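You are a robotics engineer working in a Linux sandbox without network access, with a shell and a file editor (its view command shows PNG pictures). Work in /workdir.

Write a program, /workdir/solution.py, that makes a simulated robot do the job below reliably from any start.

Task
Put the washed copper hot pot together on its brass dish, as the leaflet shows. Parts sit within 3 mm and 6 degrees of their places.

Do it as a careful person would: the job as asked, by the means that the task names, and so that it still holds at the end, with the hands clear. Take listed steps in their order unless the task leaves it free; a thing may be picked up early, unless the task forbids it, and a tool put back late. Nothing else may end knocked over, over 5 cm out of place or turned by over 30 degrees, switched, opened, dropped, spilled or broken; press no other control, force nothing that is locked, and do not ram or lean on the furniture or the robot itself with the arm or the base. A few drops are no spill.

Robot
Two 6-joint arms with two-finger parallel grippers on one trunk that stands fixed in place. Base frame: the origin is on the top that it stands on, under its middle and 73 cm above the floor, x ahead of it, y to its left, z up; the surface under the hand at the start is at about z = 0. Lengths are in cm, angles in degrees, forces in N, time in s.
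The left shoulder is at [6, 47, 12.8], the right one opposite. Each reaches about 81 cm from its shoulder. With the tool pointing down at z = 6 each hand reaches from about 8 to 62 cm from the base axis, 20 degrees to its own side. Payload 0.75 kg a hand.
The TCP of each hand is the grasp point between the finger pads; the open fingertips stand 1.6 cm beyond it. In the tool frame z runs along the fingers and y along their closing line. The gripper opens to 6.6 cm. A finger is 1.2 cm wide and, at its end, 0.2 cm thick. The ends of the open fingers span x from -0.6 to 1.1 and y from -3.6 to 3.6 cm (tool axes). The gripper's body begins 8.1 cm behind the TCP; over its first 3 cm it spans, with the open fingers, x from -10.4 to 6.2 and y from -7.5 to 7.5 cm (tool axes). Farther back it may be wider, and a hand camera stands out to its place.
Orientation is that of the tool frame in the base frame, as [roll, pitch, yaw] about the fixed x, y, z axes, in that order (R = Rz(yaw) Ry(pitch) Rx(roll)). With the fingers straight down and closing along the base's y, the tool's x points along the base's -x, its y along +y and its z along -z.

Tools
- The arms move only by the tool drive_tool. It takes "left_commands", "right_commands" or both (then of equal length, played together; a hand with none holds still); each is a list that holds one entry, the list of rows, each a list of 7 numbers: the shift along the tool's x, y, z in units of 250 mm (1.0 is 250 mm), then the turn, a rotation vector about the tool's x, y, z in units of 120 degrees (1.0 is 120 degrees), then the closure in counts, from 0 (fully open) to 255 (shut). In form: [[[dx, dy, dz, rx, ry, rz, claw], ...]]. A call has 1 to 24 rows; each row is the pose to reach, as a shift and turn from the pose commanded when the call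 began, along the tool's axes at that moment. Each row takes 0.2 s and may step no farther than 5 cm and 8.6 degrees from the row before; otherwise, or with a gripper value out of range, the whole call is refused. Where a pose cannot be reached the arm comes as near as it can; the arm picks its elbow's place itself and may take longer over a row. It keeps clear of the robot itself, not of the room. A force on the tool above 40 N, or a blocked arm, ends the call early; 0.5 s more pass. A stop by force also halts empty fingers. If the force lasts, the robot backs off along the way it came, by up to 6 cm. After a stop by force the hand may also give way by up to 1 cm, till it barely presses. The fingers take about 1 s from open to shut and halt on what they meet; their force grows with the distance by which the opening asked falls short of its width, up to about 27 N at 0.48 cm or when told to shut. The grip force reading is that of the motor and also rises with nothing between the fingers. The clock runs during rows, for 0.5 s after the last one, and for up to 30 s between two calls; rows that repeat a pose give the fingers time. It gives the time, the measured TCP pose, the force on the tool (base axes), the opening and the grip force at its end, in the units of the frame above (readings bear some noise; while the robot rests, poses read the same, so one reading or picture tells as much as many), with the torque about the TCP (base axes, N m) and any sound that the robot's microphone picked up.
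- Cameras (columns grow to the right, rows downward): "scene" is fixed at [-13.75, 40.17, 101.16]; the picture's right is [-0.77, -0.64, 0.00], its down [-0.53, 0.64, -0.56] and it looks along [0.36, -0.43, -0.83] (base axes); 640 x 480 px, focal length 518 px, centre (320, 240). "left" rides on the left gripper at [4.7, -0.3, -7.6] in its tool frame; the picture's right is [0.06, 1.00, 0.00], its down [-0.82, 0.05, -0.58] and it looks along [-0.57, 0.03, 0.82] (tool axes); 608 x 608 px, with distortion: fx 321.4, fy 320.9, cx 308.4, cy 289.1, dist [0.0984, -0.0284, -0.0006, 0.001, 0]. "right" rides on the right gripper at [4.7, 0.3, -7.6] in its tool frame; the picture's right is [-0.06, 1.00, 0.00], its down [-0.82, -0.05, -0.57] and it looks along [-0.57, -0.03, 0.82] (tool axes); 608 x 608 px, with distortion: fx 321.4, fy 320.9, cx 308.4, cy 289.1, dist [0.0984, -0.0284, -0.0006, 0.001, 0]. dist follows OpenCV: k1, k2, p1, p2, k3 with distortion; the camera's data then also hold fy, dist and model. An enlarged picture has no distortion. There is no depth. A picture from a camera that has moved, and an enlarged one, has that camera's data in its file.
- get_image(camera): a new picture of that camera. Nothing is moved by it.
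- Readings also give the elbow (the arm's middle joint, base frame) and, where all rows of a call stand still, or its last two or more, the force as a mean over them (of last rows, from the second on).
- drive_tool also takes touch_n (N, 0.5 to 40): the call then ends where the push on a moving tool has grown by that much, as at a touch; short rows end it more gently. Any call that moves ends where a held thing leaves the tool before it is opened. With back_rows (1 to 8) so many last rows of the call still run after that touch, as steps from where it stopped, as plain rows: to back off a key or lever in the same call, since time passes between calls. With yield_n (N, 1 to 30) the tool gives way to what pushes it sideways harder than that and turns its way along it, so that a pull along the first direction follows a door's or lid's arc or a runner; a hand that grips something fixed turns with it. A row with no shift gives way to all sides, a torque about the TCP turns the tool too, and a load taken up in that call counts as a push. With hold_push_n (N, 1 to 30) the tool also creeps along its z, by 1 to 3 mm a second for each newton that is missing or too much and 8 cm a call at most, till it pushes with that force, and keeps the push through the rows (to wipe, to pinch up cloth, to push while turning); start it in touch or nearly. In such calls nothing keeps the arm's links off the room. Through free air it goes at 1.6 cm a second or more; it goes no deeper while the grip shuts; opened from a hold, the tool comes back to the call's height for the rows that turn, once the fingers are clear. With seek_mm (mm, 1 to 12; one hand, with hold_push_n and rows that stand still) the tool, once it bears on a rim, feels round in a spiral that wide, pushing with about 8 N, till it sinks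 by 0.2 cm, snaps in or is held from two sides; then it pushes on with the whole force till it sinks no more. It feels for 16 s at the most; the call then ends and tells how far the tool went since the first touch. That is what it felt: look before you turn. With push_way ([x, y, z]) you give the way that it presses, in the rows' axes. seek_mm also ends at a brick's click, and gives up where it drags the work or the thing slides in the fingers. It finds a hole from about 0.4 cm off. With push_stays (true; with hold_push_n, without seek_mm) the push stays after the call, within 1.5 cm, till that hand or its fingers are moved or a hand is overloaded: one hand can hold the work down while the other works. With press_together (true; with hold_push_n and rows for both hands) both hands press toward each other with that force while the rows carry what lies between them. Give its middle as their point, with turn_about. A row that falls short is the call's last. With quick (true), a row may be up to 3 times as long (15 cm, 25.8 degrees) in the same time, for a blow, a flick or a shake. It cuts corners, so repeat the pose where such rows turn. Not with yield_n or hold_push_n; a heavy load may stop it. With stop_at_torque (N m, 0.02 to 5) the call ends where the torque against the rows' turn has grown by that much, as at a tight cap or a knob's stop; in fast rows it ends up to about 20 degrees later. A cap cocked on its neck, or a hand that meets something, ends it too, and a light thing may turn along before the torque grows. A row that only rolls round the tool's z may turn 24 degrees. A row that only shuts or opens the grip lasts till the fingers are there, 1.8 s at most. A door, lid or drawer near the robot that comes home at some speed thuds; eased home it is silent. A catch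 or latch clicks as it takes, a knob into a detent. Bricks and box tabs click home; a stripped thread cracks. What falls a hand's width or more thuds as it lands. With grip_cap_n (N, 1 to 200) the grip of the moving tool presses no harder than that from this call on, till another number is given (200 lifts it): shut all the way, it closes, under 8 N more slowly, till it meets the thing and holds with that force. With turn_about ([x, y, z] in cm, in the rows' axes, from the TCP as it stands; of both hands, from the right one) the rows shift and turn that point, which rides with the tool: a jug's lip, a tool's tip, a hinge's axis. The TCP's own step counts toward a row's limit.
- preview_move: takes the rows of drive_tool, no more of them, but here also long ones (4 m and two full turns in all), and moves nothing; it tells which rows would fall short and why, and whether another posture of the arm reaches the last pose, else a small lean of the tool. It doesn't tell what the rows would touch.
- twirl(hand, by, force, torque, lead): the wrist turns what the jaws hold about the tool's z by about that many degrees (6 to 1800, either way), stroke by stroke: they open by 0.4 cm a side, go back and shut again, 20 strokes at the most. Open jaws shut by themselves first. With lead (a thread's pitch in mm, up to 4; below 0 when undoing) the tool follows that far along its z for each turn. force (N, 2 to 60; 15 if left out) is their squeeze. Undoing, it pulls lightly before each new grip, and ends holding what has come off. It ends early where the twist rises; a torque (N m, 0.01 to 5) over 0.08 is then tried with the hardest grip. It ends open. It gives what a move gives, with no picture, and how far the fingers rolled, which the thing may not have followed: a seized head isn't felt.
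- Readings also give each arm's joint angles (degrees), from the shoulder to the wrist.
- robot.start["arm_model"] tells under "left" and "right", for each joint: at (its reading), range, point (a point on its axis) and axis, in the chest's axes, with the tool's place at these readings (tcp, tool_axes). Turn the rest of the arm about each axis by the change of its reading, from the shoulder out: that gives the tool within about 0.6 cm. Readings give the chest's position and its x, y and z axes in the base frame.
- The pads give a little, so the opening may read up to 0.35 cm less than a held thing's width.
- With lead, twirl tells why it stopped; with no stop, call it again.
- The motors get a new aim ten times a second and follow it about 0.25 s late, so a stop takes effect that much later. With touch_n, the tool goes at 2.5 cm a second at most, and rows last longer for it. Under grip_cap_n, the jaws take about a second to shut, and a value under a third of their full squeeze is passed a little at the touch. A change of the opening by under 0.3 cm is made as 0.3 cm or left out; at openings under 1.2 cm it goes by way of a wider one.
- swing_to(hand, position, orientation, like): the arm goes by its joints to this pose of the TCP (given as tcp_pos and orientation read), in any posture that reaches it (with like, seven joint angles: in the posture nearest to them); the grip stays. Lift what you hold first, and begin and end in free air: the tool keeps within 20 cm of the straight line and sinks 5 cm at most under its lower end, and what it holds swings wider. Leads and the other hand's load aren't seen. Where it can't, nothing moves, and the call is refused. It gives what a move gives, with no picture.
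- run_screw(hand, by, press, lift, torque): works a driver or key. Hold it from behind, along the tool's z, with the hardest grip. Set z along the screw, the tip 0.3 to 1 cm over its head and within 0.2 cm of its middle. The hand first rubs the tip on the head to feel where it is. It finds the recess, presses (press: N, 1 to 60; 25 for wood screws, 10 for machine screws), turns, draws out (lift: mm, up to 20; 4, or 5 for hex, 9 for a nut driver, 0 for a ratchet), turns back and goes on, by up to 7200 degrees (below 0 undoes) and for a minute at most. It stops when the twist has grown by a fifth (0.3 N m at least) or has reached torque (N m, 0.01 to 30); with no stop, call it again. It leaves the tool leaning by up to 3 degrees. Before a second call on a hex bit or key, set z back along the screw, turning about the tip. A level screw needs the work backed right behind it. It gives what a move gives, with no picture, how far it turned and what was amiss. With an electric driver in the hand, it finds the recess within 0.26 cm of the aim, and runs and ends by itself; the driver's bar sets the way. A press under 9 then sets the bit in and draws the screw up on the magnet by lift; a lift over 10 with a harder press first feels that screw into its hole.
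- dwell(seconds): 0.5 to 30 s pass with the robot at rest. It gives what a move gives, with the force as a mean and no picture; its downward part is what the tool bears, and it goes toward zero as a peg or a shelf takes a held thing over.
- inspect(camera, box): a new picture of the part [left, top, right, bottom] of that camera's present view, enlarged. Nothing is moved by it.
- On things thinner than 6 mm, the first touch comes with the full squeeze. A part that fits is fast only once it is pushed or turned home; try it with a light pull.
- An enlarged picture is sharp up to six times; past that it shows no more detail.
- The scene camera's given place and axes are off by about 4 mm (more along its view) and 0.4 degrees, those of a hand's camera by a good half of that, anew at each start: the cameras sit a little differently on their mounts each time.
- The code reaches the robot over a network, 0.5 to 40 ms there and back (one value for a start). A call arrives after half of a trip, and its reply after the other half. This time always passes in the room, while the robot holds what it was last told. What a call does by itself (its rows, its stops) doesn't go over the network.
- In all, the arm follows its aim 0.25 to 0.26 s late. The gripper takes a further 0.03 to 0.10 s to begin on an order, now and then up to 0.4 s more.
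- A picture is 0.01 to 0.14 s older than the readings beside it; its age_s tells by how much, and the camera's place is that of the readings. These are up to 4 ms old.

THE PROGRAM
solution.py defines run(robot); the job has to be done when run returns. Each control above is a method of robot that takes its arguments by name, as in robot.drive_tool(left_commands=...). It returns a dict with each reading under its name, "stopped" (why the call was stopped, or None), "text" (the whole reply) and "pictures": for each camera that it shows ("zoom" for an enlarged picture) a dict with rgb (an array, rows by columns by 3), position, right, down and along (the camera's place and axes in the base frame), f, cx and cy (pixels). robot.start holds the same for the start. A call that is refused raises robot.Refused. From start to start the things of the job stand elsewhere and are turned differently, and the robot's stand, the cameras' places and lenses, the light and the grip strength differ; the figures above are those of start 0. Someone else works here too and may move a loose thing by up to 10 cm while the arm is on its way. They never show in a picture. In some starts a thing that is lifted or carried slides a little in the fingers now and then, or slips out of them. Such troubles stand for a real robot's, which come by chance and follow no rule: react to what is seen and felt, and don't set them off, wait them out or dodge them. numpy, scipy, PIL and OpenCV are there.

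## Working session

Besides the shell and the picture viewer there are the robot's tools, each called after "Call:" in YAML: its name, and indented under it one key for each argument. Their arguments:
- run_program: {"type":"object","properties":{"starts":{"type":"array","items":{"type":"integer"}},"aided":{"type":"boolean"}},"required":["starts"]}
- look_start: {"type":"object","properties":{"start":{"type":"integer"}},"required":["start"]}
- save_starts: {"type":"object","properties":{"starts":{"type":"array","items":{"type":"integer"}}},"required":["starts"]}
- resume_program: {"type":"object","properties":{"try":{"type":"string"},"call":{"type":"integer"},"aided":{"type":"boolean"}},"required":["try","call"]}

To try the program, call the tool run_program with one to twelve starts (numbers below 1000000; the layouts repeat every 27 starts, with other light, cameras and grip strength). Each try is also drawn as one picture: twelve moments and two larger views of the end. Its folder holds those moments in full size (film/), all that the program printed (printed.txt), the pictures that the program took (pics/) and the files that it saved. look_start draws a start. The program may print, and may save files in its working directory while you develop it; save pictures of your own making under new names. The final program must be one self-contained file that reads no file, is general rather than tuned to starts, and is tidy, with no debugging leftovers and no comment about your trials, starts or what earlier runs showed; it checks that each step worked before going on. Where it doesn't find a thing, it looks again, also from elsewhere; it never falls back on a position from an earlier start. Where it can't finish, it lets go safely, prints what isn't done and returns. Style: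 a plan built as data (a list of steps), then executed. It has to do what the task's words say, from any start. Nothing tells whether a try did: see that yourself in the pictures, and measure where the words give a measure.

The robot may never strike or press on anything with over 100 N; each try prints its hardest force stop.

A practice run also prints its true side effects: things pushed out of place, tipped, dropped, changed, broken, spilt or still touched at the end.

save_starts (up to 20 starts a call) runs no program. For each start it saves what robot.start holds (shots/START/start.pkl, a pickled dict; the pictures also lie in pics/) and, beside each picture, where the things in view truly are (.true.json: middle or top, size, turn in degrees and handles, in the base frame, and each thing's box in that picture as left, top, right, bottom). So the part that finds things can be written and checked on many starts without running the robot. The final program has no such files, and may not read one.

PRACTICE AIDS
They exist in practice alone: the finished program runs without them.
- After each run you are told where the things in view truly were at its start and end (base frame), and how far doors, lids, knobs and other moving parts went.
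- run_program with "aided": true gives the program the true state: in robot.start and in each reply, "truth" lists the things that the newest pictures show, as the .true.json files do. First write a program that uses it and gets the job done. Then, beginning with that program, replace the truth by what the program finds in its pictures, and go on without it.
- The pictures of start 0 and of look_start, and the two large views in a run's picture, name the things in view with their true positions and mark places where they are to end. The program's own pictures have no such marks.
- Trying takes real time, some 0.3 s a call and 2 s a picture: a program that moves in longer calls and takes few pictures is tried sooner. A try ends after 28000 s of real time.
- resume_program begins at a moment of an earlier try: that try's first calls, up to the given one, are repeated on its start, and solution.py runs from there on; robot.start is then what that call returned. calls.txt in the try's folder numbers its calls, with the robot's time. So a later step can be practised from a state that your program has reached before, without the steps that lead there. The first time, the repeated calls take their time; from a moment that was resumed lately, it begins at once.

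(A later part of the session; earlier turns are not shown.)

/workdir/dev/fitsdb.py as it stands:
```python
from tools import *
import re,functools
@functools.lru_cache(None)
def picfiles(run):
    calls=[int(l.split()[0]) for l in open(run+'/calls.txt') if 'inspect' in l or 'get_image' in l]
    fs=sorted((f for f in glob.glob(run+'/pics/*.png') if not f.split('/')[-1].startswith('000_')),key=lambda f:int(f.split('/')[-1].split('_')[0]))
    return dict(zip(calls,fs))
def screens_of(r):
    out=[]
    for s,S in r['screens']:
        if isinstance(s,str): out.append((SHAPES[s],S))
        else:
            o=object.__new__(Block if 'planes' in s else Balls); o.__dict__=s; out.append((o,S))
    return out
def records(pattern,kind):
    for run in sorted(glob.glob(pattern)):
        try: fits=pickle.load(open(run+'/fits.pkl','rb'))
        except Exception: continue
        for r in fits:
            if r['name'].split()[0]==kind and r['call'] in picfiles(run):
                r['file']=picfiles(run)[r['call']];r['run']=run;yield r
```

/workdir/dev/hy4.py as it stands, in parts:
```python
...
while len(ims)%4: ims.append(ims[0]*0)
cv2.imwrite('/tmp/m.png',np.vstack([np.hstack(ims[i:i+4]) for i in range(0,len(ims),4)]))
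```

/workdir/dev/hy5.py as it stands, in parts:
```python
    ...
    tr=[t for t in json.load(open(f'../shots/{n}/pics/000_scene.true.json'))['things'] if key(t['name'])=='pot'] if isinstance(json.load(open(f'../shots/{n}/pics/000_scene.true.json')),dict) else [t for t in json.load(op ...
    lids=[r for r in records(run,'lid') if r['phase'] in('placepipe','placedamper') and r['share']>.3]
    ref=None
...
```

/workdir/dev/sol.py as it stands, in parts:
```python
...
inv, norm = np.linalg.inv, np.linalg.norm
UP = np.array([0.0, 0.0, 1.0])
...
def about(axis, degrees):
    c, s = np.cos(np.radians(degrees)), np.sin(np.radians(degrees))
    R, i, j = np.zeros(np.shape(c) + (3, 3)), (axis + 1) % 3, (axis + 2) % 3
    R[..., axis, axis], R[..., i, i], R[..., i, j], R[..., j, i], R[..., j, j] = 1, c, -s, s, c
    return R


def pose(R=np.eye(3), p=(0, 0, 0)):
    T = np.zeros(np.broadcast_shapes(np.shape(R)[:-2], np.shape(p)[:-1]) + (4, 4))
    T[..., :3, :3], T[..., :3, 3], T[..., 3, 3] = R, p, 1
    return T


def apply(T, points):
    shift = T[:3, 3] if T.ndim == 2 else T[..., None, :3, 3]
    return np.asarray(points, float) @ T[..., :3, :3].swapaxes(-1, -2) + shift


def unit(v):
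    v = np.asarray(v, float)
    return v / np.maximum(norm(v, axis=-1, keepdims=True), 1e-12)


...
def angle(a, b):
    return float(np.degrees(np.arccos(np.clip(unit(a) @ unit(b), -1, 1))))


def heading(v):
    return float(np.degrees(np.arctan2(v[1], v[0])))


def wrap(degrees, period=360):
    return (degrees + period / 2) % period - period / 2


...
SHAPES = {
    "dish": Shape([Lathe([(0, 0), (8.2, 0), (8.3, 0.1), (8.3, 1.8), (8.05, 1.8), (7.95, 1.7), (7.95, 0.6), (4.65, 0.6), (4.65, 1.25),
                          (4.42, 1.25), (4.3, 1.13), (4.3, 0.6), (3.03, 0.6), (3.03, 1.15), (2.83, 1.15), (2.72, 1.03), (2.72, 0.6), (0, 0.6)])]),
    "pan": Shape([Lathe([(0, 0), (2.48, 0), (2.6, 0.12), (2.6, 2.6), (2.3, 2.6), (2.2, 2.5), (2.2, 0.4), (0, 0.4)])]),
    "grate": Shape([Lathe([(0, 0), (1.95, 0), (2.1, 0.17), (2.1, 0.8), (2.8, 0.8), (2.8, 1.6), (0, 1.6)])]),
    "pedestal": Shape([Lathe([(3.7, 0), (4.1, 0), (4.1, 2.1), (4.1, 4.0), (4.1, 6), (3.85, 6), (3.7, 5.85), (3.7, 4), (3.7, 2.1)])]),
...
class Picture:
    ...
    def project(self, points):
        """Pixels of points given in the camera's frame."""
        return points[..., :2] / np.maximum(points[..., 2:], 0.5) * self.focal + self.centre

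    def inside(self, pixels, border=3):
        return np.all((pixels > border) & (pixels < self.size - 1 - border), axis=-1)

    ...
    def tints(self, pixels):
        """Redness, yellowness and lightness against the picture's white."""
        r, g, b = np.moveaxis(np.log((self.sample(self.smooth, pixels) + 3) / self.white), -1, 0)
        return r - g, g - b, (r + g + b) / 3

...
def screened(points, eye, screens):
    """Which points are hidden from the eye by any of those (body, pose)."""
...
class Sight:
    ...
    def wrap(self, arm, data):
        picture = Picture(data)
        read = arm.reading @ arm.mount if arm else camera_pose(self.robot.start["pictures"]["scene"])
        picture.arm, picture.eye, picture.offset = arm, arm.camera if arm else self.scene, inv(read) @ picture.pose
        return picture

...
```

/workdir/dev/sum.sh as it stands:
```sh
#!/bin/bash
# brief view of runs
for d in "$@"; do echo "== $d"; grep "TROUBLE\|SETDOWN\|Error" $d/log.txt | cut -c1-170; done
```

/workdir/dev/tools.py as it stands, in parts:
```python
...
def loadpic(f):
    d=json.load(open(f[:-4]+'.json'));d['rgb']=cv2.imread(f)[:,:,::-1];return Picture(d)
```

```bash
cd /workdir; bash dev/sum.sh runs/024*; for r in runs/024*; do echo $r; grep -A14 "GAUGE" $r/log.txt | grep "handle yaw" | tr '\n' ' '; echo; grep "centred" $r/log.txt | sed 's/.*centred//' | tr '\n' ' '; echo; done; python3 dev/seats.py 'runs/024*' | grep -v "_ok\|  free"; awk -F'[][]' '$2>=225 && $2<=330' runs/024_start220/log.txt | grep -v "   fit\|grip \|settle" | cut -c1-200
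```

```text
== runs/024_start208
== runs/024_start214
== runs/024_start215
== runs/024_start217
== runs/024_start218
[225] TROUBLE in place the lid 1 left the fingers
== runs/024_start219
[136] TROUBLE in pick the pot is not where it was
== runs/024_start220
[284] TROUBLE in place the lid 1 cannot be brought to its seat in this grip
[285] SETDOWN [34.1 24.   0.8]
[435] TROUBLE in pick the pipe is not where it was
== runs/024_start221
runs/024_start208
[198]    handle yaw -1 [261]    handle yaw -1 
 [ 0.04 -0.1 ]  [ 0.   -0.04]  [ 0.05 -0.04]  [0.07 0.04]  [0.05 0.05]  [0.04 0.02]  [-0.03 -0.04]  [-0.05  0.02] 
runs/024_start214
[208]    handle yaw -2 [257]    handle yaw 0 
 [0.06 0.04]  [0.09 0.04]  [ 0.06 -0.07]  [0.1  0.14]  [ 0.07 -0.02]  [ 0.06 -0.05]  [ 0.03 -0.1 ]  [ 0.06 -0.04] 
runs/024_start215
[194]    handle yaw -1 [233]    handle yaw 0 
 [0.07 0.08]  [0.03 0.06]  [-0.01  0.05]  [0.01 0.02]  [ 0.03 -0.03]  [-0.    0.11]  [-0.02 -0.  ]  [0.1  0.06] 
runs/024_start217
[209]    handle yaw 3 [254]    handle yaw 0 
 [-0.1   0.01]  [-0.04 -0.04]  [ 0.09 -0.02]  [0.05 0.01]  [ 0.06 -0.09]  [-0.04  0.  ]  [ 0.01 -0.09]  [0.04 0.  ] 
runs/024_start218
[210]    handle yaw 3 [236]    handle yaw 0 [292]    handle yaw -2 
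 [-0.05 -0.05]  [ 0.04 -0.04]  [-0.07  0.01]  [0.05 0.09]  [0.13 0.04]  [0.09 0.04]  [-0.09 -0.04]  [-0.    0.01] 
runs/024_start219
[198]    handle yaw 0 [247]    handle yaw 0 
 [ 0.06 -0.1 ]  [ 0.01 -0.01]  [-0.01 -0.08]  [0.09 0.  ]  [-0.   -0.03]  [ 0.07 -0.09]  [0.07 0.01]  [ 0.01 -0.05] 
runs/024_start220
[206]    handle yaw 0 [304]    handle yaw 3 [357]    handle yaw 0 
 [-0.1   0.03]  [-0.06  0.08]  [ 0.03 -0.02]  [0.01 0.01]  [ 0.11 -0.03]  [-0.04  0.03]  [-0.02 -0.07]  [0.05 0.08] 
runs/024_start221
[213]    handle yaw -1 [259]    handle yaw 0 
 [ 0.02 -0.08]  [0.06 0.05]  [ 0.06 -0.03]  [0.03 0.03]  [ 0.02 -0.01]  [ 0.05 -0.05]  [0.08 0.06]  [0.09 0.01] 
pan tries 15 ok 8
     miss [0.02 0.23 0.83 0.3  0.  ] [0.33 0.55 0.3  8.5  0.  ]
     miss [-0.03  0.1   1.22  0.8   0.  ] [0.11 0.19 0.18 4.3  0.  ]
     miss [-0.1   0.24  1.08  0.3   0.  ] [0.12 0.13 0.31 2.9  0.  ]
     miss [-0.06  0.17  0.84  0.2   0.  ] [0.15 0.24 0.38 4.1  0.  ]
     miss [-0.14  0.13  1.08  0.2   0.  ] [0.07 0.27 0.34 2.8  0.  ]
     miss [-0.51 -0.14  0.97  0.3   0.  ] [-0.23 -0.77  0.53  1.1   0.  ]
     miss [-0.38 -0.22  0.9   0.4   0.  ] [-0.27 -0.43  0.53  0.7   0.  ]
grate tries 9 ok 2
     miss [-0.08  0.04  1.01  0.2   0.  ] [0.12 0.13 0.12 0.5  0.  ]
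     miss [ 0.05 -0.02  1.14  0.3   0.  ] [ 0.03 -0.04  0.05  0.3   0.  ]
     miss [-0.    0.07  1.2   0.2   0.  ] [ 0.    0.08 -0.    0.3   0.  ]
     miss [-0.07  0.09  1.5   0.2   0.  ] [0.05 0.11 0.03 0.1  0.  ]
     miss [ 0.06 -0.02  1.26  0.4   0.  ] [-0.02  0.08  0.12  0.2   0.  ]
     miss [ 0.01 -0.05  1.18  0.2   0.  ] [ 0.06 -0.09 -0.01  0.3   0.  ]
     miss [-0.11 -0.02  1.58  0.2   0.  ] [0.16 0.12 0.06 0.1  0.  ]
pedestal tries 11 ok 7
     miss [ 0.08 -0.01  1.    0.3   0.  ] [-0.06  0.27  0.41  3.9   0.  ]
     miss [ 0.01 -0.13  1.04  0.5   0.  ] [ 0.13 -0.72  0.63  3.1   0.  ]
     miss [0.01 0.06 1.17 0.8  0.  ] [ 0.07 -0.11  0.02  0.5   0.  ]
     miss [ 0.16 -0.12  1.05  0.4   0.  ] [ 0.25 -0.72  0.62  3.1   0.  ]
pot tries 11 ok 2
     miss [-0.03  0.02  1.34  0.1   0.  ] [-0.04  0.22  0.02  0.4   0.  ]
     miss [ 0.01 -0.    1.42  0.2   0.  ] [-0.09  0.34  0.6   2.    0.  ]
     miss [-0.01 -0.06  1.11  0.3   0.  ] [-0.02  0.03 -0.08  0.1   0.  ]
     miss [-0.14  0.05  1.22  0.5   0.  ] [ 0.05  0.09 -0.    0.2   0.  ]
     miss [-0.09  0.06  1.05  0.2   0.  ] [0.06 0.06 0.09 0.3  0.  ]
     miss [-0.05  0.1   1.02  0.2   0.  ] [ 0.13  0.02 -0.02  0.4   0.  ]
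     miss [0.14 0.01 1.37 0.4  0.  ] [0.11 0.1  0.1  0.6  0.  ]
     miss [ 0.01 -0.02  1.48  0.4   0.  ] [-0.03  0.15 -0.01  0.5   0.  ]
     miss [0.01 0.04 1.1  0.1  0.  ] [0.01 0.26 0.09 0.5  0.  ]
lid tries 30 ok 10
     miss [ 0.04 -0.02  1.29  0.5   0.2 ] [ 0.18 -0.13  0.91  6.4   1.3 ]
     miss [0.01 0.05 1.23 0.4  0.3 ] [ 0.08 -0.06  0.03  0.8   0.3 ]
     miss [-0.01  0.07  1.43  0.3   0.5 ] [-0.05  0.35  0.43  1.1   0.6 ]
     miss [-0.02 -0.13  1.16  0.2   1.  ] [-0.03  0.23  0.01  3.8  -0.4 ]
     miss [-0.01 -0.14  1.29  0.9   0.4 ] [-0.06  0.01 -0.09  0.4   0.6 ]
     miss [-0.04  0.03  1.11  0.2  -0.6 ] [-0.06  0.05  0.37  1.3   0.9 ]
     miss [ 0.07  0.01  1.27  0.5  -0.  ] [-0.03 -0.04 -0.05  0.2   0.3 ]
     miss [-0.04 -0.06  1.58  0.5  -0.1 ] [ 0.16 -0.11  0.04  0.2  -0.1 ]
     miss [0.14 0.04 1.11 0.4  1.4 ] [ 0.16 -0.05  0.4   3.2   0.9 ]
     miss [ 0.02 -0.16  1.31  1.2   0.7 ] [-0.01 -0.15  0.73  5.    0.7 ]
     miss [-0.03 -0.04  1.13  0.5  -0.3 ] [-0.02 -0.03 -0.06  0.6  -0.1 ]
     miss [0.06 0.11 1.13 0.6  0.2 ] [ 0.04 -0.01 -0.04  0.    0.2 ]
     miss [-0.01  0.15  1.17  0.2  -0.  ] [ 0.05  0.1   0.75  5.7  -1.5 ]
     miss [ 0.07 -0.12  1.51  2.5  -0.6 ] [ 0.14 -0.02  0.91  6.7  -0.2 ]
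pipe tries 10 ok 6
     miss [0.02 0.01 2.85 0.1  0.  ] [-0.05 -0.01 -0.03  0.3   0.  ]
     miss [-0.04 -0.06  2.9   0.3   0.  ] [ 0.08 -0.13  0.17  0.1   0.  ]
     miss [-0.01 -0.01  2.8   0.1   0.  ] [ 0.05 -0.05 -0.04  1.    0.  ]
     miss [ 0.02 -0.06  2.5   0.3   0.  ] [-0.08  0.06 -0.01  0.6   0.  ]
damper tries 11 ok 6
     miss [-0.02 -0.09  1.21  0.5   0.  ] [ 0.1  -0.03 -0.03  0.7   0.  ]
     miss [-0.09 -0.02  1.13  0.5   0.  ] [ 0.04 -0.11  0.02  0.1   0.  ]
     miss [ 0.14 -0.05  1.22  0.2   0.  ] [-0.04  0.03  0.02  0.9   0.  ]
     miss [-0.07 -0.04  1.16  0.3   0.  ] [-0.06 -0.1  -0.03  0.1   0.  ]
     miss [-0.03 -0.09  1.22  1.    0.  ] [-0.13  0.01  0.04  0.3   0.  ]
pan rms aligned 0.221 down 0.096 change 0.191 free 0.071 max [0.08 0.1  0.11]
grate rms aligned 0.115 down 0.052 change 0.078 free 0.071 max [0.08 0.1  0.11]
pedestal rms aligned 0.092 down 0.074 change 0.117 free 0.07 max [0.08 0.09 0.11]
pot rms aligned 0.101 down 0.062 change 0.109 free 0.107 max [0.07 0.1  0.25]
lid rms aligned 0.111 down 0.083 change 0.143 free 0.079 max [0.1  0.14 0.17]
pipe rms aligned 0.101 down 0.102 change 0.12 free 0.099 max [0.13 0.14 0.17]
damper rms aligned 0.097 down 0.103 change 0.182 free 0.082 max [0.09 0.1  0.14]
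[228]   watch None rel [0.04 0.22 1.41] tilt 0.7 yaw 1.1 sd [0.05 0.1  0.06] misfit [0.27 1.51] []
[231]   watch None rel [-0.01  0.15  1.17] tilt 0.2 yaw -0.0 sd [0.05 0.09 0.05] misfit [0.15 1.19] []
[232]   glide off [0.06 0.07 0.59] lag-sag [-0.06  0.44  0.46 -0.17 -0.61 -0.24]
[233]   glide off [0.14 0.12 0.92] lag-sag [-0.2   0.8   0.56 -0.11 -0.65 -0.37]
[234]   glide off [0.17 0.1  1.41] lag-sag [-0.11  1.24  0.85 -0.32 -0.87 -0.05]
[236]   watch None rel [0.05 0.1  0.75] tilt 5.7 yaw -1.5 sd [0.05 0.09 0.05] misfit [0.18 1.61] []
[237]   glide off [ 0.18  0.14 -0.07] lag-sag [-0.28 -0.18  0.13 -0.21 -0.5  -0.07]
[245]   watch None rel [ 0.07 -0.12  1.51] tilt 2.5 yaw -0.6 sd [0.04 0.06 0.04] misfit [0.17 1.88] []
[246]   glide off [0.1  0.16 0.73] lag-sag [-0.1   0.88  0.05 -0.28 -0.21  0.08]
[247]   glide off [0.05 0.25 1.09] lag-sag [-0.11  1.31  0.07 -0.3  -0.45  0.18]
[248]   glide off [0.06 0.24 1.57] lag-sag [-0.08  1.98 -0.01 -0.37 -0.28  0.11]
[250]   watch None rel [ 0.14 -0.02  0.91] tilt 6.7 yaw -0.2 sd [0.04 0.06 0.04] misfit [0.15 1.9 ] []
[251]   glide off [0.04 0.04 0.34] lag-sag [ 0.01  0.59 -0.18 -0.26 -0.02  0.28]
[257]   watch None rel [-0.06 -0.05  1.29] tilt 0.7 yaw -0.3 sd [0.04 0.05 0.04] misfit [0.1  1.39] []
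[258]   glide off [0.06 0.22 0.56] lag-sag [-0.22  0.97 -0.44 -0.04  0.13 -0.  ]
[259]   glide off [0.05 0.23 0.98] lag-sag [-0.2   1.28 -0.1  -0.06 -0.21 -0.11]
[261]   watch None rel [-0.02  0.06  0.78] tilt 6.2 yaw -0.4 sd [0.04 0.06 0.04] misfit [0.08 1.7 ] []
[262]   glide off [ 0.16 -0.12  0.23] lag-sag [-0.14  0.52 -0.16  0.13  0.51  0.16]
[270]   watch None rel [-0.02 -0.07  1.34] tilt 0.9 yaw 0.1 sd [0.04 0.05 0.04] misfit [0.08 1.48] []
[271]   glide off [0.09 0.22 0.86] lag-sag [-0.24  1.29 -0.36 -0.03  0.13 -0.14]
[272]   glide off [0.01 0.35 1.04] lag-sag [-0.23  1.26 -0.1  -0.11 -0.62  0.02]
[273]   glide off [0.01 0.31 1.49] lag-sag [-0.16  1.68  0.16 -0.21 -0.76  0.39]
[275]   watch None rel [0.07 0.08 0.84] tilt 6.5 yaw -0.1 sd [0.04 0.06 0.04] misfit [0.11 1.81] []
[276]   glide off [ 0.14  0.01 -0.1 ] lag-sag [-0.2  -0.26  0.3   0.04 -0.46  0.06]
[284]   watch None rel [-0.03 -0.4   1.89] tilt 5.2 yaw -1.0 sd [0.05 0.06 0.04] misfit [0.44 2.67] []
[284] TROUBLE in place the lid 1 cannot be brought to its seat in this grip
[284] RECOVER
[285] SETDOWN [34.1 24.   0.8]
[285]   route left 58 to [30.12 23.89  6.51] zmax 16.3 q [-33.  30.  91. -18.  84. -29.]
[292]   glide off [ 0.18 -0.08  1.01] lag-sag [-0.36  1.34  0.28  0.48 -0.83 -0.39]
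[292]   release
[295] SURVEY
[295]   route left 19 to [27.   47.01 25.8 ] zmax 25.8 q [ -1. -16.  99.   2.  97.   1.]
[296]   route right 27 to [ 27.   -46.99  25.8 ] zmax 25.8 q [ -0. -16.  99.  -1.  98.   0.]
[302] GAUGE
[302]   route left 18 to [30.87 12.74 29.33] zmax 29.3 q [-55.  14.  64.   2.  85.   4.]
[304]    handle yaw 3
[304] PICK lid 1 left lean 0 [47.08 42.36  0.46] tilt 1 q [-10.  23. 102.   3.  53. -30.] t 619.1
[304]   route left 20 to [42.04 41.73 12.25] zmax 28.6 q [-10.  15.  94.   3.  70. -30.]
[311]   glide off [-0.05 -0.06 -0.13] lag-sag [ 0.15 -0.2  -0.04 -0.08  0.03 -0.04]
[314] PLACE lid 1 left
[314]   route left 47 to [32.68 12.98 21.12] zmax 21.1 q [-53.  26.  62.   2.  91.   5.]
[317]   route right 26 to [34.95 -4.71 22.47] zmax 26.4 q [ 42.  21.  81.  45.  54. -73.]
[321]   watch None rel [0.25 1.78 7.19] tilt 3.1 yaw -2.1 sd [0.07 0.08 0.04] misfit [1.9  7.65] []
[327]   watch None rel [ 0.07 -0.09  1.34] tilt 1.3 yaw 2.9 sd [0.04 0.05 0.04] misfit [0.25 1.53] []
```

```bash
cd /workdir/dev; cat > hy7.py <<'E'
from fitsdb import *
ims=[]
def score(picture, camera, shape, T, screens):
    yaws, eye, along = np.arange(-20, 20,.25), camera[:3, 3], np.linspace(0.15, 1, 7)[:, None]
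    turned = T @ pose(about(2, yaws))
    points = apply(turned, np.vstack([a + along * (b - a) for a, b in shape.bars]))
    ends = apply(turned, np.repeat(shape.bars[:, 0], len(along), axis=0))
    across = 0.65 * unit(np.cross(points - ends, eye - points))
    pixels = picture.project(apply(inv(camera), [points, points + across, points - across]))
    seen = picture.inside(pixels).all(axis=0)
    seen[seen] = ~screened(points[seen], eye, screens + [(shape, T)])
    red, yellow, _ = np.array([picture.tints(each) for each in pixels]).swapaxes(0, 1)
    brass = yellow - 1.5 * red
    ridge = ((brass[0] - brass[1:].max(axis=0)) / 0.25).clip(0, 1) * (yellow[0] > np.maximum(0.15, 1.4 * red[0]))
    return yaws,pixels[0],seen,ridge
for run in sorted(glob.glob('../runs/024*')):
    lids=[r for r in records(run,'lid') if r['phase'] in('placepipe','placedamper') and r['share']>.3]
    h=np.array([heading(r['T'][:3,0]) for r in lids]);ref=h[0]+np.median(wrap(h-h[0],180))
    for r in records(run,'pot'):
        if r['phase']!='gauge': continue
        pic=loadpic(r['file']);yaws,px,seen,ridge=score(pic,r['cam'],SHAPES['pot'],r['T'],screens_of(r))
        s=gaussian_filter1d((seen*(ridge-.2)).sum(1),6);b=s.argmax();e0=wrap(heading(r['T'][:3,0])-ref,180)
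        print(run[8:],r['call'],'prior err',round(e0,1),'meas err',round(e0+yaws[b],1),'score',s[b].round(1),(seen*ridge)[b].reshape(6,7).sum(1).round(),'steep',round(angle(r['T'][:3,3]-r['cam'][:3,3],-UP)))
        im=(255*(pic.rgb[:,:,::-1]/255.)**.65).astype(np.uint8).copy()
        for p,k,w in zip(px[b],seen[b],ridge[b]):
            if k: cv2.circle(im,tuple(np.rint(p).astype(int)),2,(0,255,0) if w>.5 else (255,0,255),-1)
        cv2.putText(im,run[12:]+' '+str(r['call']),(5,25),0,.8,(0,0,255),2);ims.append((run,im))
sel=[im for run,im in ims if run[-3:] in('220','218')]
cv2.imwrite('/tmp/m.png',np.vstack([np.hstack(sel[i:i+3]) for i in (0,3)]))
E
export OMP_NUM_THREADS=1; timeout 300 python3 hy7.py
```

```text
024_start208 198 prior err 3.6 meas err 3.4 score 21.9 [2. 7. 5. 4. 7. 6.] steep 26
024_start208 261 prior err 2.6 meas err 1.8 score 20.6 [1. 7. 3. 4. 7. 6.] steep 26
024_start214 208 prior err 1.3 meas err -0.9 score 22.1 [1. 7. 3. 5. 7. 7.] steep 26
024_start214 257 prior err -0.6 meas err -0.9 score 21.5 [1. 7. 2. 5. 7. 7.] steep 26
024_start215 194 prior err -0.4 meas err -1.7 score 22.4 [7. 7. 4. 6. 7. 2.] steep 26
024_start215 233 prior err -1.4 meas err -1.1 score 22.8 [7. 7. 4. 6. 7. 2.] steep 26
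024_start217 209 prior err -2.7 meas err 0.0 score 22.5 [0. 7. 3. 7. 7. 7.] steep 34
024_start217 254 prior err 0.3 meas err 0.0 score 21.9 [0. 7. 2. 7. 7. 7.] steep 34
024_start218 210 prior err -2.1 meas err 1.2 score 24.4 [4. 7. 4. 5. 7. 7.] steep 34
024_start218 236 prior err 0.9 meas err 1.2 score 24.2 [4. 7. 4. 5. 7. 7.] steep 34
024_start218 292 prior err 0.9 meas err 0.4 score 22.9 [4. 7. 5. 6. 7. 4.] steep 34
024_start219 198 prior err -0.4 meas err -0.4 score 22.1 [1. 7. 4. 5. 7. 7.] steep 26
024_start219 247 prior err -0.5 meas err -0.5 score 21.4 [1. 7. 3. 6. 7. 7.] steep 26
024_start220 206 prior err -2.7 meas err -2.2 score 22.9 [1. 7. 4. 5. 7. 7.] steep 26
024_start220 304 prior err -2.7 meas err -1.5 score 22.8 [1. 7. 4. 5. 7. 7.] steep 26
024_start220 357 prior err 0.2 meas err -0.5 score 21.3 [1. 7. 2. 5. 7. 7.] steep 26
024_start221 213 prior err 1.8 meas err 1.1 score 22.2 [3. 7. 6. 4. 7. 6.] steep 27
024_start221 259 prior err 0.8 meas err 1.3 score 21.0 [3. 7. 4. 4. 7. 5.] steep 26
```

View /tmp/m.png

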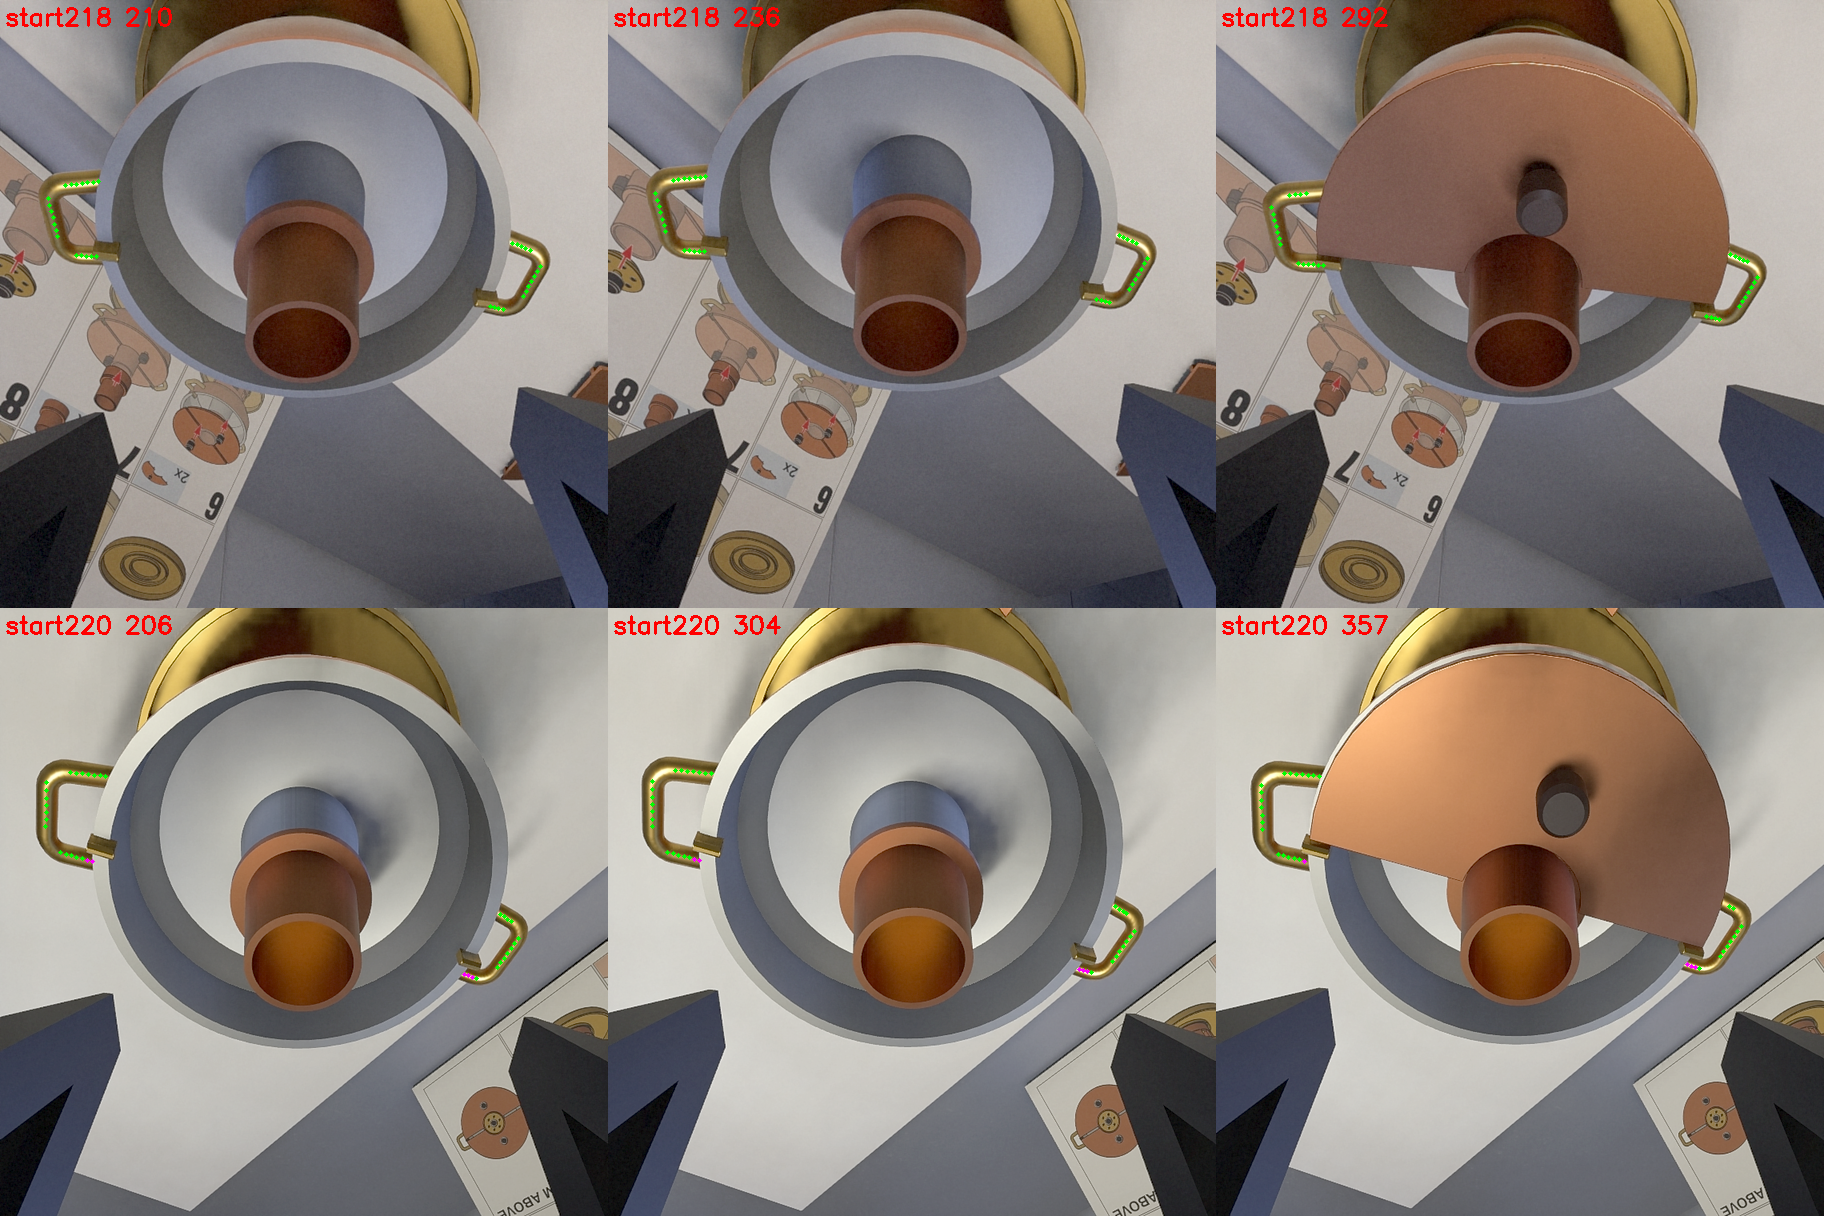

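```bash
cd /workdir/dev; cat > hy8.py <<'E'
from fitsdb import *
def score(picture, camera, shape, T, screens,off=.65):
    yaws, eye, along = np.arange(-90, 90), camera[:3, 3], np.linspace(0.15, 1, 7)[:, None]
    turned = T @ pose(about(2, yaws))
    points = apply(turned, np.vstack([a + along * (b - a) for a, b in shape.bars]))
    ends = apply(turned, np.repeat(shape.bars[:, 0], len(along), axis=0))
    across = off * unit(np.cross(points - ends, eye - points))
    pixels = picture.project(apply(inv(camera), [points, points + across, points - across]))
    seen = picture.inside(pixels).all(axis=0)
    seen[seen] = ~screened(points[seen], eye, screens + [(shape, T)])
    red, yellow, _ = np.array([picture.tints(each) for each in pixels]).swapaxes(0, 1)
    brass = yellow - 1.5 * red
    ridge = ((brass[0] - brass[1:].max(axis=0)) / 0.25).clip(0, 1) * (yellow[0] > np.maximum(0.15, 1.4 * red[0]))
    return yaws,(seen*(ridge-.2)).sum(1)
strips=[];res=[]
for run in sorted(glob.glob('../runs/024*')):
    for r in records(run,'pot'):
        if r['phase']!='gauge': continue
        pic=loadpic(r['file']);txt='';est=[]
        for off,sig in((.65,1.5),(.65,3),(.55,1.5),(.55,3)):
            yaws,s=score(pic,r['cam'],SHAPES['pot'],r['T'],screens_of(r),off);s=gaussian_filter1d(s,sig,mode='wrap');b=s.argmax()
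            est.append(yaws[b]+.5*(s[b+1]-s[b-1])/(2*s[b]-s[b+1]-s[b-1]))
        y=np.arange(-10,10,.1);t=[];rows=[]
        for side in(0,180):
            P=apply(r['T'],(about(2,y+side)@np.array([[7.75,0,6.3],[7.9,0,6.3],[8.05,0,6.3]]).T).transpose(2,0,1))
            px=pic.project(apply(inv(r['cam']),P));red,ye,_=pic.tints(px);m=((ye>.2)&(ye>1.5*red)).mean(0)
            t.append(((m*y).sum()/m.sum(),m.sum()*.1))
        lid=[q for q in records(run,'lid') if q['call']>r['call']][:0]
        tab=(t[0][0]+t[1][0])/2;res.append(np.array(est)-tab)
        print(run[8:],r['call'],np.array(est),'tab',round(tab,2),np.array(t).ravel(),'cam yaw in pot',round(wrap(heading(apply(inv(r['T']),r['cam'][:3,3])),180)))
print(np.sqrt((np.array(res)**2).mean(0)))
E
export OMP_NUM_THREADS=1; timeout 300 python3 hy8.py; cd ..; for s in 208 220; do grep -A75 -m1 "GAUGE" runs/024_start$s/log.txt | grep "fit . lid\|fit . pot\|watch\|handle\|PICK" | cut -c1-150; done
```

```text
024_start208 198 [-0.27 -0.23 -0.29 -0.25] tab -0.21 [ 0.57  4.63 -0.98  5.4 ] cam yaw in pot -83
024_start208 261 [-0.73 -0.71 -0.78 -0.72] tab -0.77 [-0.22  4.13 -1.32  5.2 ] cam yaw in pot -82
024_start214 208 [-2.2  -2.09 -2.21 -2.12] tab -2.28 [-1.6   5.47 -2.97  5.03] cam yaw in pot -75
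024_start214 257 [-0.26 -0.17 -0.31 -0.22] tab -0.22 [ 0.44  5.03 -0.88  4.67] cam yaw in pot -73
024_start215 194 [-1.12 -1.11 -1.2  -1.18] tab -1.29 [-2.02  5.   -0.57  5.47] cam yaw in pot -80
024_start215 233 [0.19 0.19 0.12 0.18] tab 0.04 [-0.62  5.2   0.7   5.47] cam yaw in pot -78
024_start217 209 [2.55 2.57 2.57 2.62] tab 2.25 [3.04 6.77 1.47 5.87] cam yaw in pot -57
024_start217 254 [-0.3  -0.25 -0.27 -0.17] tab 0.17 [ 0.51  6.57 -0.18  3.87] cam yaw in pot -61
024_start218 210 [3.44 3.44 3.17 3.25] tab 3.31 [4.52 6.53 2.1  6.03] cam yaw in pot -80
024_start218 236 [0.45 0.43 0.21 0.28] tab 0.31 [ 1.5   6.57 -0.88  6.  ] cam yaw in pot -83
024_start218 292 [-0.46 -0.49 -0.62 -0.58] tab -0.23 [ 0.23  6.23 -0.69  3.87] cam yaw in pot -82
024_start219 198 [-0.07 -0.03 -0.1  -0.05] tab -0.16 [ 0.61  5.27 -0.92  4.93] cam yaw in pot -72
024_start219 247 [0.12 0.13 0.01 0.08] tab 0.13 [ 0.72  4.8  -0.45  4.33] cam yaw in pot -71
024_start220 206 [0.55 0.58 0.51 0.56] tab 0.18 [ 0.45  5.5  -0.08  5.4 ] cam yaw in pot -69
024_start220 304 [1.25 1.2  1.23 1.25] tab 1.03 [1.48 4.93 0.58 5.33] cam yaw in pot -69
024_start220 357 [-0.74 -0.71 -0.64 -0.6 ] tab -0.55 [-0.45  3.4  -0.65  4.2 ] cam yaw in pot -72
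024_start221 213 [-0.77 -0.75 -0.86 -0.84] tab -0.69 [ 0.2   4.83 -1.58  5.53] cam yaw in pot -88
024_start221 259 [0.32 0.33 0.31 0.35] tab 0.18 [ 0.73  3.77 -0.37  5.5 ] cam yaw in pot -88
[0.2 0.2 0.2 0.2]
[198]    fit l pot OK  0.74/512/1.0 step [-0.19 -0.16  0.31] [ 0.2  0.1 -0.2] chi 2.1 sd 0.23 0.74 0.74
[198]    handle yaw -1
[198] PICK lid 1 left lean 0 [15.77 28.83  0.84] tilt 1 q [-51. -10. 139.   0.  47.  50.] t 399.3
[200]    fit l lid 1 OK  0.69/170/1.0 step [-0.17  0.02 -0.4 ] [ 1.5 -1.2 -0.6] chi 2.1 sd 0.25 0.69 0.72
[200]    fit l pot OK  0.58/202/0.5 step [-0.14 -0.04 -0.01] [ 0.3 -0.  -0.2] chi 0.9 sd 0.19
[203]    fit l lid 1 OK  0.59/138/0.8 step [-0.07  0.08 -0.05] [ 1.  -0.6  0.3] chi 0.8 sd 0.22 0.59 0.58
[213]    fit r pot OK  0.68/455/1.0 step [-0.   -0.25  0.07] [ 0.   0.2 -0. ] chi 1.4 sd 0.22
[213]    fit r lid 1 OK  0.54/258/0.9 step [-0.01  0.22  0.03] [-0.5 -0.9  0.3] chi 0.8 sd 0.29 0.54 0.57
[214]    fit l pot OK  0.82/51/0.1 step [-0.   -0.04  0.04] [-0.1 -0.1 -0. ] chi 0.4 sd 0.17
[214]    fit l lid 1 OK  0.52/101/0.6 step [-0.02 -0.04 -0.06] [-0.3 -0.1 -0.2] chi 0.9 sd 0.14
[214]   watch None rel [0.16 1.81 6.85] tilt 1.6 yaw 0.5 sd [0.07 0.08 0.04] misfit [1.84 7.08] []
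[219]    fit r pot OK  0.58/394/0.9 step [ 0.01 -0.02 -0.  ] [ 0.  0. -0.] chi 0.3 sd 0.07
[219]    fit r lid 1 OK  0.58/180/0.7 step [ 0.07  0.24 -0.01] [1.  1.8 2.2] chi 2.5 sd 0.17 0.58 0.64
[220]    fit l pot OK  0.69/50/0.1 step [ 0.04  0.09 -0.  ] [-0.2  0.1  0. ] chi 1.2 sd 0.11
[220]    fit l lid 1 OK  0.52/99/0.6 step [-0.05 -0.06 -0.05] [ 0.  -0.4 -0.2] chi 1.6 sd 0.08
[220]   watch None rel [0.21 0.06 1.22] tilt 1.8 yaw 1.9 sd [0.04 0.05 0.04] misfit [0.3  1.49] []
[223]    fit r pot OK  0.56/395/0.9 step [ 0.   -0.02 -0.01] [ 0.1 -0.1  0. ] chi 0.6 sd 0.06
[223]    fit r lid 1 OK  0.59/183/0.7 step [-0.    0.2  -0.05] [-0.  -0.2  0.5] chi 1.4 sd 0.14 0.59 0.63
[224]    fit l pot OK  0.69/49/0.1 step [ 0.03  0.08 -0.01] [-0.2  0.2  0. ] chi 1.3 sd 0.08
[224]    fit l lid 1 OK  0.54/99/0.6 step [ 0.07 -0.14  0.01] [-0.1  0.3  0.2] chi 1.9 sd 0.07
[224]   watch None rel [ 0.2  -0.05  1.2 ] tilt 0.1 yaw 0.9 sd [0.04 0.05 0.04] misfit [0.25 1.21] []
[227]    fit r pot OK  0.59/394/0.9 step [ 0.01 -0.04  0.01] [ 0.1 -0.1  0. ] chi 0.7 sd 0.06
[227]    fit r lid 1 OK  0.60/186/0.7 step [ 0.    0.19 -0.01] [-0.2 -0.5  0.3] chi 1.5 sd 0.12 0.60 0.64
[228]    fit l pot OK  0.68/47/0.1 step [ 0.02  0.04 -0.01] [-0.3  0.   0. ] chi 1.1 sd 0.07
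[228]    fit l lid 1 OK  0.56/97/0.6 step [ 0.03 -0.13  0.01] [-0.1  0.1  0. ] chi 1.7 sd 0.07
[228]   watch None rel [ 0.04 -0.02  1.29] tilt 0.5 yaw 0.2 sd [0.04 0.05 0.04] misfit [0.05 1.37] []
[231]    fit r pot OK  0.58/376/0.8 step [ 0.06 -0.11  0.01] [ 0.2 -0.1  0. ] chi 1.8 sd 0.06
[231]    fit r lid 1 OK  0.63/178/0.7 step [0.06 0.28 0.28] [-3.  -4.   0.8] chi 4.9 sd 0.14 0.63 0.64
[232]    fit l pot OK  0.67/47/0.1 step [0.07 0.06 0.05] [-0.3  0.1  0. ] chi 1.7 sd 0.08
[232]    fit l lid 1 OK  0.53/78/0.5 step [ 0.08 -0.27  0.08] [-0.2 -0.1  0.2] chi 3.4 sd 0.07
[232]   watch None rel [ 0.18 -0.13  0.91] tilt 6.4 yaw 1.3 sd [0.04 0.04 0.04] misfit [0.28 1.86] []
[235]    fit r pot OK  0.59/392/0.9 step [ 0.02 -0.09  0.02] [ 0.1 -0.1 -0. ] chi 1.3 sd 0.06
[235]    fit r lid 1 OK  0.61/176/0.7 step [-0.02  0.18 -0.13] [0.6 1.6 0.6] chi 1.9 sd 0.16 0.61 0.64
[236]    fit l pot OK  0.66/53/0.1 step [ 0.01  0.07 -0.02] [-0.2  0.   0. ] chi 0.8 sd 0.10
[236]    fit l lid 1 OK  0.53/80/0.5 step [-0.04 -0.12 -0.03] [-0.1 -0.3 -0.1] chi 1.9 sd 0.08
[236]   watch None rel [-0.07  0.17  1.03] tilt 1.5 yaw 0.5 sd [0.04 0.05 0.04] misfit [0.21 1.26] []
[240]    fit r pot OK  0.58/395/0.9 step [ 0.   -0.05  0.02] [ 0.2 -0.1  0. ] chi 0.9 sd 0.06
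[240]    fit r lid 1 OK  0.62/185/0.7 step [-0.    0.19 -0.09] [0.  0.2 0.2] chi 1.4 sd 0.13 0.62 0.65
[206]    fit l pot OK  0.80/515/1.0 step [-0.19 -0.    0.24] [ 0.2  0.2 -0. ] chi 1.7 sd 0.23 0.80 0.80
[206]    handle yaw 0
[206] PICK lid 1 left lean 0 [31.5  32.77  0.34] tilt 2 q [-29.   5. 125.   3.  52.   8.] t 414.0
[208]    fit l lid 1 OK  0.76/154/0.9 step [-0.15  0.27  0.13] [-0.2  0.2  0.2] chi 1.3 sd 0.27 0.76 0.75
[208]    fit l lid 2 OK  0.82/62/0.3 step [-0.07 -0.    0.09] [-0.4 -0.8  0.5] chi 1.1 sd 0.20
[210]    fit l lid 1 OK  0.71/135/0.8 step [0.02 0.02 0.06] [-0.4 -0.4  0. ] chi 0.4 sd 0.21 0.71 0.71
[210]    fit l lid 2 OK  0.77/38/0.2 step [-0.01  0.01  0.05] [ 0.  -0.4  0.3] chi 0.7 sd 0.17
[221]    fit r pot OK  0.67/455/1.0 step [-0.04 -0.27  0.1 ] [0.2 0.  0. ] chi 1.6 sd 0.22
[221]    fit r lid 1 OK  0.56/230/0.8 step [0.08 0.2  0.2 ] [-2.3 -0.7 -0.2] chi 1.3 sd 0.29 0.56 0.57
[222]    fit l pot OK  0.85/51/0.1 step [ 0.09 -0.03  0.09] [-0.2  0.   0. ] chi 0.9 sd 0.17
[222]    fit l lid 1 OK  0.66/90/0.5 step [-0.03 -0.09 -0.  ] [-0.1  0.1 -0.1] chi 0.7 sd 0.14
[222]   watch None rel [0.02 2.04 6.92] tilt 2.4 yaw -0.2 sd [0.07 0.08 0.04] misfit [2.05 7.29] []
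[227]    fit r pot OK  0.63/395/0.9 step [ 0.02 -0.03  0.01] [ 0.1 -0.1  0. ] chi 0.7 sd 0.07
[227]    fit r lid 1 OK  0.54/192/0.7 step [-0.07  0.3  -0.09] [-0.5  0.1  1.1] chi 1.9 sd 0.18 0.54 0.60
[228]    fit l pot BAD 0.85/24/0.0 step [ 0.01  0.09 -0.05] [-0.1  0.1  0. ] chi 1.0 sd 0.11
[228]    fit l lid 1 OK  0.62/91/0.6 step [-0.06 -0.02 -0.04] [-0.1 -0.  -0. ] chi 0.8 sd 0.09
[228]   watch None rel [0.04 0.22 1.41] tilt 0.7 yaw 1.1 sd [0.05 0.1  0.06] misfit [0.27 1.51] []
[230]    fit r pot OK  0.60/390/0.9 step [ 0.   -0.02  0.01] [ 0.1 -0.1  0. ] chi 0.4 sd 0.06
[230]    fit r lid 1 OK  0.59/191/0.7 step [-0.03  0.19 -0.11] [0.2 0.1 0.2] chi 1.3 sd 0.14 0.59 0.61
[231]    fit l pot BAD 0.77/24/0.0 step [ 0.01  0.13 -0.08] [-0.3  0.2  0. ] chi 1.7 sd 0.09
[231]    fit l lid 1 OK  0.56/91/0.6 step [ 0.04 -0.08  0.03] [ 0.  -0.1  0.1] chi 1.1 sd 0.08
[231]   watch None rel [-0.01  0.15  1.17] tilt 0.2 yaw -0.0 sd [0.05 0.09 0.05] misfit [0.15 1.19] []
[235]    fit r pot OK  0.60/363/0.8 step [ 0.12 -0.08  0.01] [ 0.1 -0.   0. ] chi 2.3 sd 0.06
[235]    fit r lid 1 OK  0.57/180/0.7 step [-0.15  0.15  0.39] [-5.  -1.1 -1.8] chi 5.3 sd 0.15 0.57 0.59
[236]    fit l pot BAD 0.74/23/0.0 step [ 0.02  0.07 -0.01] [-0.5  0.   0. ] chi 1.4 sd 0.10
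[236]    fit l lid 1 OK  0.55/76/0.5 step [-0.06 -0.23  0.17] [0.2 0.2 0. ] chi 3.2 sd 0.08
[236]   watch None rel [0.05 0.1  0.75] tilt 5.7 yaw -1.5 sd [0.05 0.09 0.05] misfit [0.18 1.61] []
[244]    fit r pot OK  0.61/381/0.8 step [-0.03 -0.11  0.04] [ 0.6 -0.  -0. ] chi 2.2 sd 0.06
[244]    fit r lid 1 OK  0.61/188/0.7 step [-0.05  0.13  0.07] [-1.9 -1.4 -0.9] chi 2.1 sd 0.18 0.61 0.62
[245]    fit l pot OK  0.67/33/0.1 step [0.04 0.09 0.02] [-0.1  0.2  0. ] chi 1.1 sd 0.11
[245]    fit l lid 1 OK  0.52/76/0.5 step [ 0.   -0.16  0.08] [ 0.1 -0.   0. ] chi 2.1 sd 0.08
[245]   watch None rel [ 0.07 -0.12  1.51] tilt 2.5 yaw -0.6 sd [0.04 0.06 0.04] misfit [0.17 1.88] []
[249]    fit r pot OK  0.58/366/0.8 step [ 0.02 -0.06 -0.  ] [ 0.1 -0.   0. ] chi 0.9 sd 0.06
[249]    fit r lid 1 OK  0.61/178/0.7 step [-0.02  0.15  0.32] [-4.2 -3.1 -0.8] chi 4.8 sd 0.14 0.61 0.62
[250]    fit l pot OK  0.38/26/0.1 step [0.04 0.01 0.01] [-0.1  0.1  0. ] chi 0.7 sd 0.09
[250]    fit l lid 1 OK  0.48/75/0.5 step [ 0.02 -0.25  0.14] [-0.1  0.2  0.2] chi 3.2 sd 0.08
[250]   watch None rel [ 0.14 -0.02  0.91] tilt 6.7 yaw -0.2 sd [0.04 0.06 0.04] misfit [0.15 1.9 ] []
[256]    fit r pot OK  0.58/381/0.8 step [-0.02 -0.07  0.01] [ 0.1 -0.1 -0. ] chi 1.0 sd 0.06
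[256]    fit r lid 1 OK  0.60/189/0.7 step [-0.03  0.21  0.01] [-0.6 -0.4 -0.5] chi 1.3 sd 0.18 0.60 0.61
[257]    fit l pot OK  0.69/36/0.1 step [0.05 0.08 0.06] [-0.4  0.1  0. ] chi 1.6 sd 0.11
[257]    fit l lid 1 OK  0.58/77/0.5 step [-0.03 -0.15  0.09] [0.  0.  0.1] chi 2.1 sd 0.08
[257]   watch None rel [-0.06 -0.05  1.29] tilt 0.7 yaw -0.3 sd [0.04 0.05 0.04] misfit [0.1  1.39] []
```

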